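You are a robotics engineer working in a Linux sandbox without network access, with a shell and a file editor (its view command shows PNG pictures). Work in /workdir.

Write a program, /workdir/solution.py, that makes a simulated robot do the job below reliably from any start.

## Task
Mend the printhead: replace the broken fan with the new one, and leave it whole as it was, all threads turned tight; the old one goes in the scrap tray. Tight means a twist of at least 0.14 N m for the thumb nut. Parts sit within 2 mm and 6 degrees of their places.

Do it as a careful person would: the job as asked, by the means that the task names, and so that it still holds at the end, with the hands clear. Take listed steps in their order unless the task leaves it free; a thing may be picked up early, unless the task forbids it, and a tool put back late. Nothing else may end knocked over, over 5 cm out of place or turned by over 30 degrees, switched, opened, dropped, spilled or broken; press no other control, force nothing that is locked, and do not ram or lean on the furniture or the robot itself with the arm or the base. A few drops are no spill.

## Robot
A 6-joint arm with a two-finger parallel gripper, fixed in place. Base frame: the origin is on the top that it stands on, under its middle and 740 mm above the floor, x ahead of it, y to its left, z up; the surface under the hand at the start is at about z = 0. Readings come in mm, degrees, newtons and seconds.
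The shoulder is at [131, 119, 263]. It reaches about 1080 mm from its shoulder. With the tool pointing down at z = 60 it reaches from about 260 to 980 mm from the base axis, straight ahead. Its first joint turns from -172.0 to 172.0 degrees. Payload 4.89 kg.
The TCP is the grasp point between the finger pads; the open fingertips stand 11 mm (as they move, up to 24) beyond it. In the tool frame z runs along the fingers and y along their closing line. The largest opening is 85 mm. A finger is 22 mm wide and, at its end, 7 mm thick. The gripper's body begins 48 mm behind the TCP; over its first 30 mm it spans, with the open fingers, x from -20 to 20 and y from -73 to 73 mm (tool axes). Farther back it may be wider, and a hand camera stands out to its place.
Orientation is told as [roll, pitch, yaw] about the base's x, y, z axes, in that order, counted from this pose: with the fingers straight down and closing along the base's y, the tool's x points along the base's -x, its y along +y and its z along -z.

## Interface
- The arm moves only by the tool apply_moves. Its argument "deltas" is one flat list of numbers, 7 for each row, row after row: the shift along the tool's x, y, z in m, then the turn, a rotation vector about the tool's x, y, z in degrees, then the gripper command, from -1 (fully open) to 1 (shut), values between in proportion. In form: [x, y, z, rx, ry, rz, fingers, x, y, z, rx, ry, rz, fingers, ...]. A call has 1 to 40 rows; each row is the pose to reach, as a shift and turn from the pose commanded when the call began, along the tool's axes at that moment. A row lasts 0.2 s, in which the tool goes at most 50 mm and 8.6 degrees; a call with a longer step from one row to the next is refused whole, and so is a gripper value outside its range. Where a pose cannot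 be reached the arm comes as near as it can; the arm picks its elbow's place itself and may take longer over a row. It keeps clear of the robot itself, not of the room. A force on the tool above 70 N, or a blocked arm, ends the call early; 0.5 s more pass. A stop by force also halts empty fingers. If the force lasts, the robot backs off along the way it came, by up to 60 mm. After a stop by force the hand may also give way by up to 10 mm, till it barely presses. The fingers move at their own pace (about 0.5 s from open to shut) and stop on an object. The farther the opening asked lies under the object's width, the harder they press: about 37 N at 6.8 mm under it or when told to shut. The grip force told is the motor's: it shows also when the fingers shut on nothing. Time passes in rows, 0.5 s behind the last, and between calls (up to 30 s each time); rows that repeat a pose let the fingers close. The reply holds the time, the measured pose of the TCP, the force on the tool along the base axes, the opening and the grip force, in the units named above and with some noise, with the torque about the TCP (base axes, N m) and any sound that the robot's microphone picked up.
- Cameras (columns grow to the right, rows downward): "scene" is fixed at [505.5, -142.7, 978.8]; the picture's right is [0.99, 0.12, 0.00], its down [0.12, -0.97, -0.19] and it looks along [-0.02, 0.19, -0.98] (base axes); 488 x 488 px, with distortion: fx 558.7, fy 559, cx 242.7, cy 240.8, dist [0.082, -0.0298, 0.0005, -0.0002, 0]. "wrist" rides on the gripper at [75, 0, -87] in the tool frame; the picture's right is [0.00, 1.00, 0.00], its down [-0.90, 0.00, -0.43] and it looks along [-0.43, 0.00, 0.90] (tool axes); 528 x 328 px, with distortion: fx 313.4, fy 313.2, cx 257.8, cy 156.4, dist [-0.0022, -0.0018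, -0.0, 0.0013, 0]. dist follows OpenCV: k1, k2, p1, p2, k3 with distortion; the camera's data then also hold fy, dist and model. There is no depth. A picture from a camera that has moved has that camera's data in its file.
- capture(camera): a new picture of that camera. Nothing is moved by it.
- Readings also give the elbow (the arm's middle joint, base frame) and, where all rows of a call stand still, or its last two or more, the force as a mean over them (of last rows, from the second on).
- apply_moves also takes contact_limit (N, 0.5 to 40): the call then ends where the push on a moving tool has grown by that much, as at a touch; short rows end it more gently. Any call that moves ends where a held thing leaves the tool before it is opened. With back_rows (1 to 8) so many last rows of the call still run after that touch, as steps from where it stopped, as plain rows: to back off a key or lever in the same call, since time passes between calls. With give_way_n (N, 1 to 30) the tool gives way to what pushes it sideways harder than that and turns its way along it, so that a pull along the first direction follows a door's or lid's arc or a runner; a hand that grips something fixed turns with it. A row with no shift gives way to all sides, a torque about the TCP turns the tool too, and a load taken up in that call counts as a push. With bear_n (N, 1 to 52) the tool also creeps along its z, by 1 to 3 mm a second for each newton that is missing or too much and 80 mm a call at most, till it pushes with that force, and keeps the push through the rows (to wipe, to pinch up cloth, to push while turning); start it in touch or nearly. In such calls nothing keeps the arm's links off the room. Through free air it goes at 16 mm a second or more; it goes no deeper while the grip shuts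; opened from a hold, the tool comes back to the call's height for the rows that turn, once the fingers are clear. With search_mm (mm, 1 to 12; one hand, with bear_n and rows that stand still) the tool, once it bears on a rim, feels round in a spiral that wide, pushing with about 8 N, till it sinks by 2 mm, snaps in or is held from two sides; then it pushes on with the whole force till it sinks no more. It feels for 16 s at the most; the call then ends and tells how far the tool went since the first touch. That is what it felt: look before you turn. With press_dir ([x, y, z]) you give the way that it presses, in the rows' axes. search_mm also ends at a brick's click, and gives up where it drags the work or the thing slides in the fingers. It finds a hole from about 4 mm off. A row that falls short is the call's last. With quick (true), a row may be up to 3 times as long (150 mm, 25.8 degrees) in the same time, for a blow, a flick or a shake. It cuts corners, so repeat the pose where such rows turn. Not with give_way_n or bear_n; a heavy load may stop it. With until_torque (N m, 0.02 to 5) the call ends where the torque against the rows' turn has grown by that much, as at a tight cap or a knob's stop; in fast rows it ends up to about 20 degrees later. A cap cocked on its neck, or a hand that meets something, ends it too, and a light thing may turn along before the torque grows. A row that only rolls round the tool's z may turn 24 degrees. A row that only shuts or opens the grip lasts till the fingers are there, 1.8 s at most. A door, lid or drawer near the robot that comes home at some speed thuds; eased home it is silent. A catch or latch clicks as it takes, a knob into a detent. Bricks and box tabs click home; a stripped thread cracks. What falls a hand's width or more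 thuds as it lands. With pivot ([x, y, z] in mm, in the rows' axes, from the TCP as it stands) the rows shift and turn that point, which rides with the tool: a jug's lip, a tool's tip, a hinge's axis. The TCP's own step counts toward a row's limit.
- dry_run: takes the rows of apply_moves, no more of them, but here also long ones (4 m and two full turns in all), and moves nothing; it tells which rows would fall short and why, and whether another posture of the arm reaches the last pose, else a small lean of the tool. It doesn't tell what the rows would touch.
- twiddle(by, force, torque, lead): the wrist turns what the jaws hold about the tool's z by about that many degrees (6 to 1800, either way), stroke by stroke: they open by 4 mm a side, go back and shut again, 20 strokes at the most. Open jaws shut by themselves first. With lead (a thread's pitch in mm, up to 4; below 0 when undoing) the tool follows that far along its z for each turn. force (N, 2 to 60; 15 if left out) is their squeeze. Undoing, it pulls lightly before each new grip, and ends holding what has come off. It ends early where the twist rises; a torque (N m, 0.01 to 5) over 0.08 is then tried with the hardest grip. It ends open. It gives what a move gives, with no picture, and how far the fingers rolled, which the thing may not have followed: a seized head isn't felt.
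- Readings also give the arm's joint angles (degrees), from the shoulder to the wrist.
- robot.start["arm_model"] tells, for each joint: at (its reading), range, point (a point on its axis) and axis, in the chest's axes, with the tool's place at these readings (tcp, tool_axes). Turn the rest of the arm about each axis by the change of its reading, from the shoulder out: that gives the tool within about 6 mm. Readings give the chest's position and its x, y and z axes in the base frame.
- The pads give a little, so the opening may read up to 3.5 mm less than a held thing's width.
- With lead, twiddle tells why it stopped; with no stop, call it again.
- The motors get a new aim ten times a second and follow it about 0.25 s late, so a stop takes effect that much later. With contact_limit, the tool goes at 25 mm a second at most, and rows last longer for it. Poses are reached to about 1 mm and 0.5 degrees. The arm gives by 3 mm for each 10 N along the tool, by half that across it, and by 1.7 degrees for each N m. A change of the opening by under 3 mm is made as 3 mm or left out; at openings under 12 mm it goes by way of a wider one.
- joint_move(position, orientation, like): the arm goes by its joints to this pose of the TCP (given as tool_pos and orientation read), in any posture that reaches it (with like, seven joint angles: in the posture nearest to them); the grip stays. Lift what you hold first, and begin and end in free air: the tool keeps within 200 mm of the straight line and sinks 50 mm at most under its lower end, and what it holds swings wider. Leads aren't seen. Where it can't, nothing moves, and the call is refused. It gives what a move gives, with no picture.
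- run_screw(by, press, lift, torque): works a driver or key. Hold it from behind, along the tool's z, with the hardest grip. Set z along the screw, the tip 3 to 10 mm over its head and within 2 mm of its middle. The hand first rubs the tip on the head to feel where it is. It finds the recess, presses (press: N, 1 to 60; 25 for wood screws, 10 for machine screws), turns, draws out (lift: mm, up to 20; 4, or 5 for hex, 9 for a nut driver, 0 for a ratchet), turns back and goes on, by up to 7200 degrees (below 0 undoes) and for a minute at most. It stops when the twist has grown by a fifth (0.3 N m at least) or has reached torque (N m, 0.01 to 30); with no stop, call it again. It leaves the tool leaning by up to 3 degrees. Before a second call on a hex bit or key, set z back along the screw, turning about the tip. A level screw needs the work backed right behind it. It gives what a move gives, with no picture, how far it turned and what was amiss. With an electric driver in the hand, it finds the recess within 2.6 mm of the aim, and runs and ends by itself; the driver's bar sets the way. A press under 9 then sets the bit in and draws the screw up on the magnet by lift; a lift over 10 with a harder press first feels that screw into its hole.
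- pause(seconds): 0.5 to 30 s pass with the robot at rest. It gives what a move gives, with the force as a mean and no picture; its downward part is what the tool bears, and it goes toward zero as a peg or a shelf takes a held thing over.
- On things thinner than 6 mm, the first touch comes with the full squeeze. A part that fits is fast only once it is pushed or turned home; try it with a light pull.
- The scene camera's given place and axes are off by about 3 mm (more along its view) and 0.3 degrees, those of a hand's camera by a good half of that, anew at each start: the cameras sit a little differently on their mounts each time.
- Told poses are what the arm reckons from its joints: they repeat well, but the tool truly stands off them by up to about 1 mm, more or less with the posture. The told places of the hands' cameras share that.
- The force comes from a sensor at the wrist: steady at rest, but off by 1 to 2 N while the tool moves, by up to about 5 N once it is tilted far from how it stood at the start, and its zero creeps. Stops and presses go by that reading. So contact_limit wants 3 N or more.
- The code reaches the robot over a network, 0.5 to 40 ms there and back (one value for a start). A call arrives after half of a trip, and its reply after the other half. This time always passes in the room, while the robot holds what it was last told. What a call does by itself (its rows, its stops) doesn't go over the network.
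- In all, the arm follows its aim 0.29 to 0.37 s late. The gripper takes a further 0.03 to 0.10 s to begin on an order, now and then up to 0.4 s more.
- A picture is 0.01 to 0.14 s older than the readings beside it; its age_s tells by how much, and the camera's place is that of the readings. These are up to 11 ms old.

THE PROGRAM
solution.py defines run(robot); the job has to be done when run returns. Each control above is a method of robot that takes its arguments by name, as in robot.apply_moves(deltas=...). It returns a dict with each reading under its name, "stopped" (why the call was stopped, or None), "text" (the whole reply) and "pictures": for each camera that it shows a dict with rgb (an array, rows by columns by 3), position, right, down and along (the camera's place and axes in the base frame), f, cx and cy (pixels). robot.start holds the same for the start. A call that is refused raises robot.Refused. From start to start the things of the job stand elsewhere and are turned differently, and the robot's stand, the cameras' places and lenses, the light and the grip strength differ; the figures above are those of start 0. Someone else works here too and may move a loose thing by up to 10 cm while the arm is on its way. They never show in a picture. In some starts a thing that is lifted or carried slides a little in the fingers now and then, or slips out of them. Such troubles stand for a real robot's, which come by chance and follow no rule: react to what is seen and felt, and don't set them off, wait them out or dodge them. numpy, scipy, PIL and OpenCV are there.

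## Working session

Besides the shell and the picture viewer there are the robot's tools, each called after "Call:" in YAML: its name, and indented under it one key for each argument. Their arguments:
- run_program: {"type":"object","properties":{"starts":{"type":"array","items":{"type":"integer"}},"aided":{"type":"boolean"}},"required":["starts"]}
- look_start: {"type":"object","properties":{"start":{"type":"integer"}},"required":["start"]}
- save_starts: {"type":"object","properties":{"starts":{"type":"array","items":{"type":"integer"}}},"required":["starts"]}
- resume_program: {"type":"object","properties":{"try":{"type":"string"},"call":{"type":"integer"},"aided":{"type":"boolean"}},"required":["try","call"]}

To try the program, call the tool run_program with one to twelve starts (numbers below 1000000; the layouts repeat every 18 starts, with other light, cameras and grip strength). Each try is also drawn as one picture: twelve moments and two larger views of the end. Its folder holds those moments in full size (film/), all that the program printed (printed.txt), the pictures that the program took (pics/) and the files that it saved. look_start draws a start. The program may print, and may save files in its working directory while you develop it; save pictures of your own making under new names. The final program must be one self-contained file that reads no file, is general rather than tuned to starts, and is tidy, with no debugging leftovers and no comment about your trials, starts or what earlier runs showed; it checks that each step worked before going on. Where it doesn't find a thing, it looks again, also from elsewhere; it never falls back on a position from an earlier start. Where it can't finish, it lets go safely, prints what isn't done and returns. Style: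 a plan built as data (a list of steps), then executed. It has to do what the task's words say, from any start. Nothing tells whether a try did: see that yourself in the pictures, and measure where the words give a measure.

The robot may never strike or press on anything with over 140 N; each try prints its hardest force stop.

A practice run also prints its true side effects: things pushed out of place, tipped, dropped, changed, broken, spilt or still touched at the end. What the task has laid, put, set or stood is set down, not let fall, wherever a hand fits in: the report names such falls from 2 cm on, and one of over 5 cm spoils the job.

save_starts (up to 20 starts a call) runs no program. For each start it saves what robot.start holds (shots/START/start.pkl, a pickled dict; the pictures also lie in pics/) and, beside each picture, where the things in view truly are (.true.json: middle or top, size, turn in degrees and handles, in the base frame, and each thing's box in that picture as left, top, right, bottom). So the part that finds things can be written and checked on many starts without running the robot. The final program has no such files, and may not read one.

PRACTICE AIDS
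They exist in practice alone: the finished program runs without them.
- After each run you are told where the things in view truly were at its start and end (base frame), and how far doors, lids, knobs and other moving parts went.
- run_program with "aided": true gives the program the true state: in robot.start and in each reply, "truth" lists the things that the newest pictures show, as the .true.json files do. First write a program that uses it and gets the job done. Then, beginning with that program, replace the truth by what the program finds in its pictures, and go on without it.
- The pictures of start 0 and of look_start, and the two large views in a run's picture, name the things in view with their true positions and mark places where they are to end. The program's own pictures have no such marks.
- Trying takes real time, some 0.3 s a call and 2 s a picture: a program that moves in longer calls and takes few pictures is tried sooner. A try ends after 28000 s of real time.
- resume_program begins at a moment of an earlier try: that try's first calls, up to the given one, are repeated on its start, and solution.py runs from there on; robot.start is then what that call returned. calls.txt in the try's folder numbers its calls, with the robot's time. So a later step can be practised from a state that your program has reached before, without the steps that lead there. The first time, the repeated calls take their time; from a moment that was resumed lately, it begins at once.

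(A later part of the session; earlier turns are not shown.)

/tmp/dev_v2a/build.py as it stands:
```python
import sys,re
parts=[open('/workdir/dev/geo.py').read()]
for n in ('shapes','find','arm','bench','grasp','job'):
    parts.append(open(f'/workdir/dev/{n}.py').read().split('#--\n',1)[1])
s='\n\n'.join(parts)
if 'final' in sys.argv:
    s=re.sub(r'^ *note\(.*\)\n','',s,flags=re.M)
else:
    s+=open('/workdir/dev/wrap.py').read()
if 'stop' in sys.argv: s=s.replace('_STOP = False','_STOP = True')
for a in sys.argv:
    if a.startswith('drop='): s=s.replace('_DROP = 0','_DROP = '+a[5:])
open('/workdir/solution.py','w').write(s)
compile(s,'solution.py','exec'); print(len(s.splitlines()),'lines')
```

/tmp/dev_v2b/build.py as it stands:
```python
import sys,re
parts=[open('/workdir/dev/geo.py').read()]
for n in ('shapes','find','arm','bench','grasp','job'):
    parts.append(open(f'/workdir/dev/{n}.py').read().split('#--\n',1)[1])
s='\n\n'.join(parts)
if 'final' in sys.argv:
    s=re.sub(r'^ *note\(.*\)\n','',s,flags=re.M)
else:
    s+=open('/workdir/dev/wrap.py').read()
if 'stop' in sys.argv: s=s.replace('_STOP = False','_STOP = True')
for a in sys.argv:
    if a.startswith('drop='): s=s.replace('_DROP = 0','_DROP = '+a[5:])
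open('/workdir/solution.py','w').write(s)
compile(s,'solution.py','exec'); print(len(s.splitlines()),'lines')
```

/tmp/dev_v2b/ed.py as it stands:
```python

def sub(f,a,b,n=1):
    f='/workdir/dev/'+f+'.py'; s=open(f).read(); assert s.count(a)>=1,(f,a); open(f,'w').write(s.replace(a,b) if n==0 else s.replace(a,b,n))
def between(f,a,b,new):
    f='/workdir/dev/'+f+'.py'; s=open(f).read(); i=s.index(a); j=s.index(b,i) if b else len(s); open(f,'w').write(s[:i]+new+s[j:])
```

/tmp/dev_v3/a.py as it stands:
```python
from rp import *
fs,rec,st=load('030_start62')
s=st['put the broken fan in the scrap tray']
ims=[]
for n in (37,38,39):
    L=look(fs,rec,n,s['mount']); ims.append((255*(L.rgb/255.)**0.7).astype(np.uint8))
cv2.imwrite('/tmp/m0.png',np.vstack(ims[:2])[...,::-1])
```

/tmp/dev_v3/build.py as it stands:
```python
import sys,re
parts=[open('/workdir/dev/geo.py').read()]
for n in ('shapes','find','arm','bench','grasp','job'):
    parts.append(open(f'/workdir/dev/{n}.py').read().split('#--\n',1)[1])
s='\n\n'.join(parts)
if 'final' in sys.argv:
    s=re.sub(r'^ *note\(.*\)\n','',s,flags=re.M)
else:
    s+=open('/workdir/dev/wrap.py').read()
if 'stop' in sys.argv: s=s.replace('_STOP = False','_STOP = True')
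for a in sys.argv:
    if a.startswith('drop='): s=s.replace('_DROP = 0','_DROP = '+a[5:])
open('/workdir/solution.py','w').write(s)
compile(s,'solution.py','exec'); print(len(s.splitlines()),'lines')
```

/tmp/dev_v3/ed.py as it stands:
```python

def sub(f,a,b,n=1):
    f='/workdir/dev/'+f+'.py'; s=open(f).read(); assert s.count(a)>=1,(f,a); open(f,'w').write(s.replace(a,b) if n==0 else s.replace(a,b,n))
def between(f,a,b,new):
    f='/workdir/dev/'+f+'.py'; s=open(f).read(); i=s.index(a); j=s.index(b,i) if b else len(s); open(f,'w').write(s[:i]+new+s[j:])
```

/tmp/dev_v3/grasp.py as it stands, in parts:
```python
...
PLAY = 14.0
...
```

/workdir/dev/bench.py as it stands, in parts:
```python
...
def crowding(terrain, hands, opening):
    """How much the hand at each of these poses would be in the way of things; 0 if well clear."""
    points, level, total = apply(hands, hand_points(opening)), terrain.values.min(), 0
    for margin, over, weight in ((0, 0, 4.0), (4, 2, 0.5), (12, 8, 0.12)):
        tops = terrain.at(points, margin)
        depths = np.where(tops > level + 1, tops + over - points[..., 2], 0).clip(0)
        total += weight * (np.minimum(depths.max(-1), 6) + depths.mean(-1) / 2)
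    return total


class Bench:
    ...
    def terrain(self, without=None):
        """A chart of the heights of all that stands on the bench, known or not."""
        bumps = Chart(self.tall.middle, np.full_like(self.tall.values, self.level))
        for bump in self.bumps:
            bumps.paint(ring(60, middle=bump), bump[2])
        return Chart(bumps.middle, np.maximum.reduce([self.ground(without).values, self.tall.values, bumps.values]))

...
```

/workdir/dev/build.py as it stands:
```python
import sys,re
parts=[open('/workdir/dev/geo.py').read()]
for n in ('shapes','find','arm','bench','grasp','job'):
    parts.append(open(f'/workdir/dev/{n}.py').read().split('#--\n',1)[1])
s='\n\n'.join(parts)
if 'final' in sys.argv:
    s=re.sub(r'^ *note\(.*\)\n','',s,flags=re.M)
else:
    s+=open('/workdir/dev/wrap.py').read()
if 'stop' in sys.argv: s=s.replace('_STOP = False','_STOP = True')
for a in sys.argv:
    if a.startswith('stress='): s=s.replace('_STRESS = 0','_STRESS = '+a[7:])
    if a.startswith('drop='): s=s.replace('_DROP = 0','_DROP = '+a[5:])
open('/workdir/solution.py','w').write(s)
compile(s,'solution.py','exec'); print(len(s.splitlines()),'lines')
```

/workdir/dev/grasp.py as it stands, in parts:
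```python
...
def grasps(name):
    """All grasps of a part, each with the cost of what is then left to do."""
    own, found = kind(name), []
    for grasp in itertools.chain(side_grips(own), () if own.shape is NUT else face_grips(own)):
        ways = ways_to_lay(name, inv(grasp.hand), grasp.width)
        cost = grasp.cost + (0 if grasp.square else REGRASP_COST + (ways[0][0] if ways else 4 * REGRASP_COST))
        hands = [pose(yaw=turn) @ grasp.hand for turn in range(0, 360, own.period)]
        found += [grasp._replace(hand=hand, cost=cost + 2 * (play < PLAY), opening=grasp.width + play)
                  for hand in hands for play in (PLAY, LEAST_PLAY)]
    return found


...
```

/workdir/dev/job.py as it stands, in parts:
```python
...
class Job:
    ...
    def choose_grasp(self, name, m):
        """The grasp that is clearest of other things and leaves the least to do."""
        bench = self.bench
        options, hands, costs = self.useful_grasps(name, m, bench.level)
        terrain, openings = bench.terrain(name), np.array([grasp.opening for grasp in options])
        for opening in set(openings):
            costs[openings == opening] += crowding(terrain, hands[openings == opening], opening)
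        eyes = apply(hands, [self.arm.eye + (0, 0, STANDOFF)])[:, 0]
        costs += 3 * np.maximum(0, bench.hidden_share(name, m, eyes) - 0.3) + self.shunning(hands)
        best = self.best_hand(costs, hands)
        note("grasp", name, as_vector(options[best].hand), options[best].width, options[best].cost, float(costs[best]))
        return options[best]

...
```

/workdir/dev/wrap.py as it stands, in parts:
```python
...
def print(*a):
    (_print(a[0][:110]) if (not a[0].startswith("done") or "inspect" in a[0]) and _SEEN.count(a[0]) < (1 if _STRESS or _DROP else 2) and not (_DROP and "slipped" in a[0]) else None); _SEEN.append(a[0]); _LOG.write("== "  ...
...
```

```bash
cd /workdir/dev; cat > p1.py <<'E'
from ed import *
sub('bench','depths.mean(-1) / 2)','2 * depths.mean(-1))')
sub('grasp','cost + 2 * (play < PLAY)','cost + (play < PLAY)')
E
python3 p1.py; python3 a.py | grep -v push; cd ..; python3 dev/build.py stress=8
```

```text
nut 1 14976 0.3359379768371582
duct 912 0.1860344409942627
guard 1472 0.17783355712890625
new fan 1760 0.11657595634460449
True
[ 58.2   13.65  30.52 -43.17  34.04 -44.49]
True
[ 54.5   -0.01  32.35 -32.35  47.69 -63.89]
-11 -28 0 [ 0.   0.  18.3  0.   0.  90. ] 64.0 0.8 31.6 0.02434372901916504
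5 3 26 [-12.15   0.    21.04   0.   -30.     0.  ] 64.0 9.9 6.5 0.024224281311035156
-24 -29 0 [ -0.   -11.15  19.31  23.51 -23.51  87.75] 64.0 9.5 4.4 0.024088382720947266
15 20 10 [ 0.   0.  18.3  0.   0.   0. ] 64.0 0.8 32.4 0.024437904357910156
18 0 45 [  0.    0.   18.3  -0.   -0.  -90. ] 64.0 0.8 31.7 0.024018049240112305
5040 (5040,) 0.3663325309753418
1955 lines
```

```bash
cd /workdir/dev; cat > p1.py <<'E'
from ed import *
sub('bench','2 * depths.mean(-1))','depths.mean(-1))')
sub('job','''        terrain, openings = bench.terrain(name), np.array([grasp.opening for grasp in options])
        for opening in set(openings):
            costs[openings == opening] += crowding(terrain, hands[openings == opening], opening)
''','''        terrain, openings = bench.terrain(name), np.array([grasp.opening for grasp in options])
        for opening, width in {(grasp.opening, grasp.width) for grasp in options}:
            some = openings == opening
            costs[some] += crowding(terrain, hands[some], opening) * (1 + (opening - width - PLAY) / 80)
''')
E
python3 p1.py; python3 - <<'E'
for w in ((22,),(54,14),(50,9),(50,15)): print([x+p for x in w for p in (14,6)])
E
cd ..; python3 dev/build.py stress=8
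```

```text
[36, 28]
[68, 60, 28, 20]
[64, 56, 23, 15]
[64, 56, 29, 21]
1956 lines
```

Call:
run_program:
  starts: [68,81,82,83,84,85]
  aided: true

```text
start 68: the program ran to its end; ended at 1597 s after 1031 calls; force stops 0; side effects: none; picture: runs/034_start68/film.png
truly, at the start (base frame, mm): new fan middle [530.0, -29.0, 8.0], turned -150.0 degrees; fan duct middle [470.0, 80.0, 68.0], turned 0.0 degrees; fan guard middle [460.0, 80.0, 79.0], turned 0.0 degrees; thumb nut middle [480.0, 100.0, 91.0], turned 0.0 degrees; thumb nut middle [440.0, 60.0, 91.0], turned 0.0 degrees; broken fan middle [460.0, 80.0, 54.0], turned 0.0 degrees; scrap tray top [720.0, 85.0, 4.0], turned 0.0 degrees; scrap tray middle [720.0, 85.0, 15.0], turned 0.0 degrees; leaflet middle [455.0, 327.0, 133.0], turned 19.0 degrees
truly, at the end (base frame, mm): new fan middle [530.0, -29.0, 8.0], turned -150.0 degrees; fan duct middle [458.0, -105.0, 7.0], turned -30.0 degrees; fan guard middle [606.0, 159.0, 5.0], turned -42.0 degrees; thumb nut middle [560.0, 79.0, 8.0], turned 26.0 degrees; thumb nut middle [787.0, 321.0, 11.0], turned 33.0 degrees; scrap tray top [720.0, 85.0, 4.0], turned 0.0 degrees; thing middle [925.0, 408.0, 83.0], turned 180.0 degrees; scrap tray middle [720.0, 85.0, 15.0], turned 0.0 degrees; leaflet middle [455.0, 327.0, 133.0], turned 19.0 degrees
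stress 1 nut 2: the fingers did not get hold of the nut 2
STRESS FAILED 1 nut 2

start 81: the program ran to its end; ended at 2520 s after 1857 calls; force stops 0; side effects: none; picture: runs/034_start81/film.png
truly, at the start (base frame, mm): new fan middle [547.0, -369.0, 8.0], turned -9.0 degrees; fan duct middle [424.0, -311.0, 68.0], turned -45.0 degrees; fan guard middle [417.0, -304.0, 79.0], turned -45.0 degrees; thumb nut middle [445.0, -304.0, 91.0], turned -45.0 degrees; thumb nut middle [389.0, -304.0, 91.0], turned -45.0 degrees; broken fan middle [417.0, -304.0, 54.0], turned -45.0 degrees; scrap tray top [605.0, -484.0, 4.0], turned -45.0 degrees; scrap tray middle [605.0, -484.0, 15.0], turned -45.0 degrees; leaflet middle [586.0, -76.0, 133.0], turned -40.0 degrees
truly, at the end (base frame, mm): new fan middle [653.0, -558.0, 8.0], turned -62.0 degrees; fan duct middle [374.0, -171.0, 7.0], turned -45.0 degrees; fan guard middle [338.0, -385.0, 5.0], turned -75.0 degrees; thumb nut middle [387.0, -474.0, 8.0], turned 70.0 degrees; thumb nut middle [327.0, -255.0, 8.0], turned -43.0 degrees; broken fan middle [417.0, -304.0, 54.0], turned -45.0 degrees; scrap tray top [605.0, -484.0, 4.0], turned -45.0 degrees; scrap tray middle [605.0, -484.0, 15.0], turned -45.0 degrees; leaflet middle [586.0, -76.0, 133.0], turned -40.0 degrees
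stress 1 nut 1: the nut 1 is not where it was
stress 1 nut 1: the nut 1 does not get to lie on the bench
STRESS FAILED 1 nut 1

start 82: the program ran to its end; ended at 1918 s after 1432 calls; force stops 0; side effects: head scrap was pushed out of place; picture: runs/034_start82/film.png
truly, at the start (base frame, mm): new fan middle [197.0, 811.0, 8.0], turned 66.0 degrees; fan duct middle [180.0, 680.0, 68.0], turned -90.0 degrees; fan guard middle [180.0, 690.0, 79.0], turned -90.0 degrees; thumb nut middle [200.0, 670.0, 91.0], turned -90.0 degrees; thumb nut middle [160.0, 710.0, 91.0], turned -90.0 degrees; broken fan middle [180.0, 690.0, 54.0], turned -90.0 degrees; scrap tray top [185.0, 430.0, 4.0], turned -90.0 degrees; thing middle [505.0, 230.0, 83.0], turned 90.0 degrees; stepper driver middle [195.0, 76.0, 18.0], turned -90.0 degrees; plug-in relay middle [195.0, 32.0, 18.0], turned -90.0 degrees; scrap tray middle [185.0, 430.0, 15.0], turned -90.0 degrees; parts holder middle [170.0, 10.0, 7.0], turned -90.0 degrees
truly, at the end (base frame, mm): new fan middle [197.0, 811.0, 8.0], turned 66.0 degrees; fan duct middle [256.0, 553.0, 7.0], turned -120.0 degrees; fan guard middle [71.0, 630.0, 5.0], turned -90.0 degrees; thumb nut middle [269.0, 670.0, 8.0], turned -1.0 degrees; thumb nut middle [270.0, 442.0, 15.0], turned -111.0 degrees; broken fan middle [180.0, 690.0, 54.0], turned -90.0 degrees; scrap tray top [303.0, 394.0, 4.0], turned -111.0 degrees; leaflet middle [507.0, 597.0, 133.0], turned -79.0 degrees; scrap tray middle [303.0, 394.0, 15.0], turned -111.0 degrees; thing middle [505.0, 230.0, 83.0], turned 90.0 degrees
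stress 0 nut 2: the fingers did not get hold of the nut 2
stress 0 nut 2: the nut 2 is not where it was
stress 0 nut 2: the nut 2 is nowhere to be seen
STRESS FAILED 0 nut 2

start 83: the program ran to its end; ended at 3209 s after 2553 calls; force stops 0; side effects: none; picture: runs/034_start83/film.png
truly, at the start (base frame, mm): new fan middle [312.0, -306.0, 8.0], turned 84.0 degrees; fan duct middle [424.0, -240.0, 68.0], turned -45.0 degrees; fan guard middle [417.0, -233.0, 79.0], turned -45.0 degrees; thumb nut middle [445.0, -233.0, 91.0], turned -45.0 degrees; thumb nut middle [389.0, -233.0, 91.0], turned -45.0 degrees; broken fan middle [417.0, -233.0, 54.0], turned -45.0 degrees; scrap tray top [557.0, -392.0, 4.0], turned -99.0 degrees; scrap tray middle [557.0, -392.0, 15.0], turned -99.0 degrees; leaflet middle [624.0, 21.0, 133.0], turned -52.0 degrees
truly, at the end (base frame, mm): new fan middle [587.0, -263.0, 8.0], turned 165.0 degrees; fan duct middle [414.0, -390.0, 7.0], turned -45.0 degrees; fan guard middle [467.0, -123.0, 5.0], turned -45.0 degrees; thumb nut middle [518.0, -203.0, 8.0], turned -19.0 degrees; thumb nut middle [297.0, -263.0, 8.0], turned 32.0 degrees; broken fan middle [417.0, -233.0, 54.0], turned -45.0 degrees; scrap tray top [557.0, -392.0, 4.0], turned -99.0 degrees; scrap tray middle [557.0, -392.0, 15.0], turned -99.0 degrees; leaflet middle [624.0, 21.0, 133.0], turned -52.0 degrees
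stress 1 drop nut 2: the nut 2 is not where it was
stress 1 nut 2: the part slipped out of the fingers
stress 1 nut 2: the nut 2 does not get to lie on the bench
STRESS FAILED 1 nut 2

start 84: the program ran to its end; ended at 1120 s after 2241 calls; force stops 0; side effects: none; picture: runs/034_start84/film.png
truly, at the start (base frame, mm): new fan middle [67.0, 725.0, 8.0], turned -50.0 degrees; fan duct middle [180.0, 780.0, 68.0], turned -90.0 degrees; fan guard middle [180.0, 790.0, 79.0], turned -90.0 degrees; thumb nut middle [200.0, 770.0, 91.0], turned -90.0 degrees; thumb nut middle [160.0, 810.0, 91.0], turned -90.0 degrees; broken fan middle [180.0, 790.0, 54.0], turned -90.0 degrees; scrap tray top [185.0, 530.0, 4.0], turned -90.0 degrees
truly, at the end (base frame, mm): new fan middle [239.0, 669.0, 8.0], turned 155.0 degrees; fan duct middle [60.0, 649.0, 37.0], turned 107.0 degrees; fan guard middle [294.0, 841.0, 5.0], turned -119.0 degrees; thumb nut middle [300.0, 692.0, 8.0], turned -57.0 degrees; scrap tray top [185.0, 530.0, 4.0], turned -90.0 degrees; scrap tray middle [185.0, 530.0, 15.0], turned -90.0 degrees; leaflet middle [475.0, 788.0, 133.0], turned -93.0 degrees
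stress 0 duct: the duct had to be pushed clear
stress 3 drop duct: the fingers did not get hold of the duct
stress 3 drop duct: the duct had to be pushed clear
stress 3 duct: the arm does not reach there
STRESS FAILED 3 duct

start 85: the program ran to its end; ended at 1643 s after 884 calls; force stops 0; side effects: none; picture: runs/034_start85/film.png
truly, at the start (base frame, mm): new fan middle [37.0, 780.0, 8.0], turned -125.0 degrees; fan duct middle [180.0, 781.0, 68.0], turned -90.0 degrees; fan guard middle [180.0, 790.0, 79.0], turned -90.0 degrees; thumb nut middle [200.0, 770.0, 91.0], turned -90.0 degrees; thumb nut middle [160.0, 810.0, 91.0], turned -90.0 degrees; broken fan middle [180.0, 790.0, 54.0], turned -90.0 degrees; scrap tray top [186.0, 556.0, 4.0], turned 69.0 degrees; thing middle [504.0, 330.0, 83.0], turned 90.0 degrees; stepper driver middle [195.0, 176.0, 18.0], turned -90.0 degrees; stepper driver middle [145.0, 176.0, 18.0], turned -90.0 degrees; plug-in relay middle [195.0, 132.0, 18.0], turned -90.0 degrees; blade fuse middle [145.0, 132.0, 16.0], turned -90.0 degrees; scrap tray middle [186.0, 556.0, 15.0], turned 69.0 degrees; parts holder middle [170.0, 110.0, 7.0], turned -90.0 degrees
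truly, at the end (base frame, mm): new fan middle [180.0, 791.0, 53.0], turned -90.0 degrees; fan duct middle [180.0, 781.0, 68.0], turned -90.0 degrees; fan guard middle [180.0, 790.0, 79.0], turned -90.0 degrees; thumb nut middle [200.0, 770.0, 91.0], turned -67.0 degrees; thumb nut middle [160.0, 810.0, 91.0], turned 18.0 degrees; broken fan middle [186.0, 557.0, 12.0], turned -111.0 degrees; scrap tray top [186.0, 556.0, 4.0], turned 69.0 degrees; leaflet middle [423.0, 803.0, 133.0], turned -87.0 degrees; scrap tray middle [186.0, 556.0, 15.0], turned 69.0 degrees
stress 6 drop new fan: the new fan is not where it was
done: inspect the printhead
```

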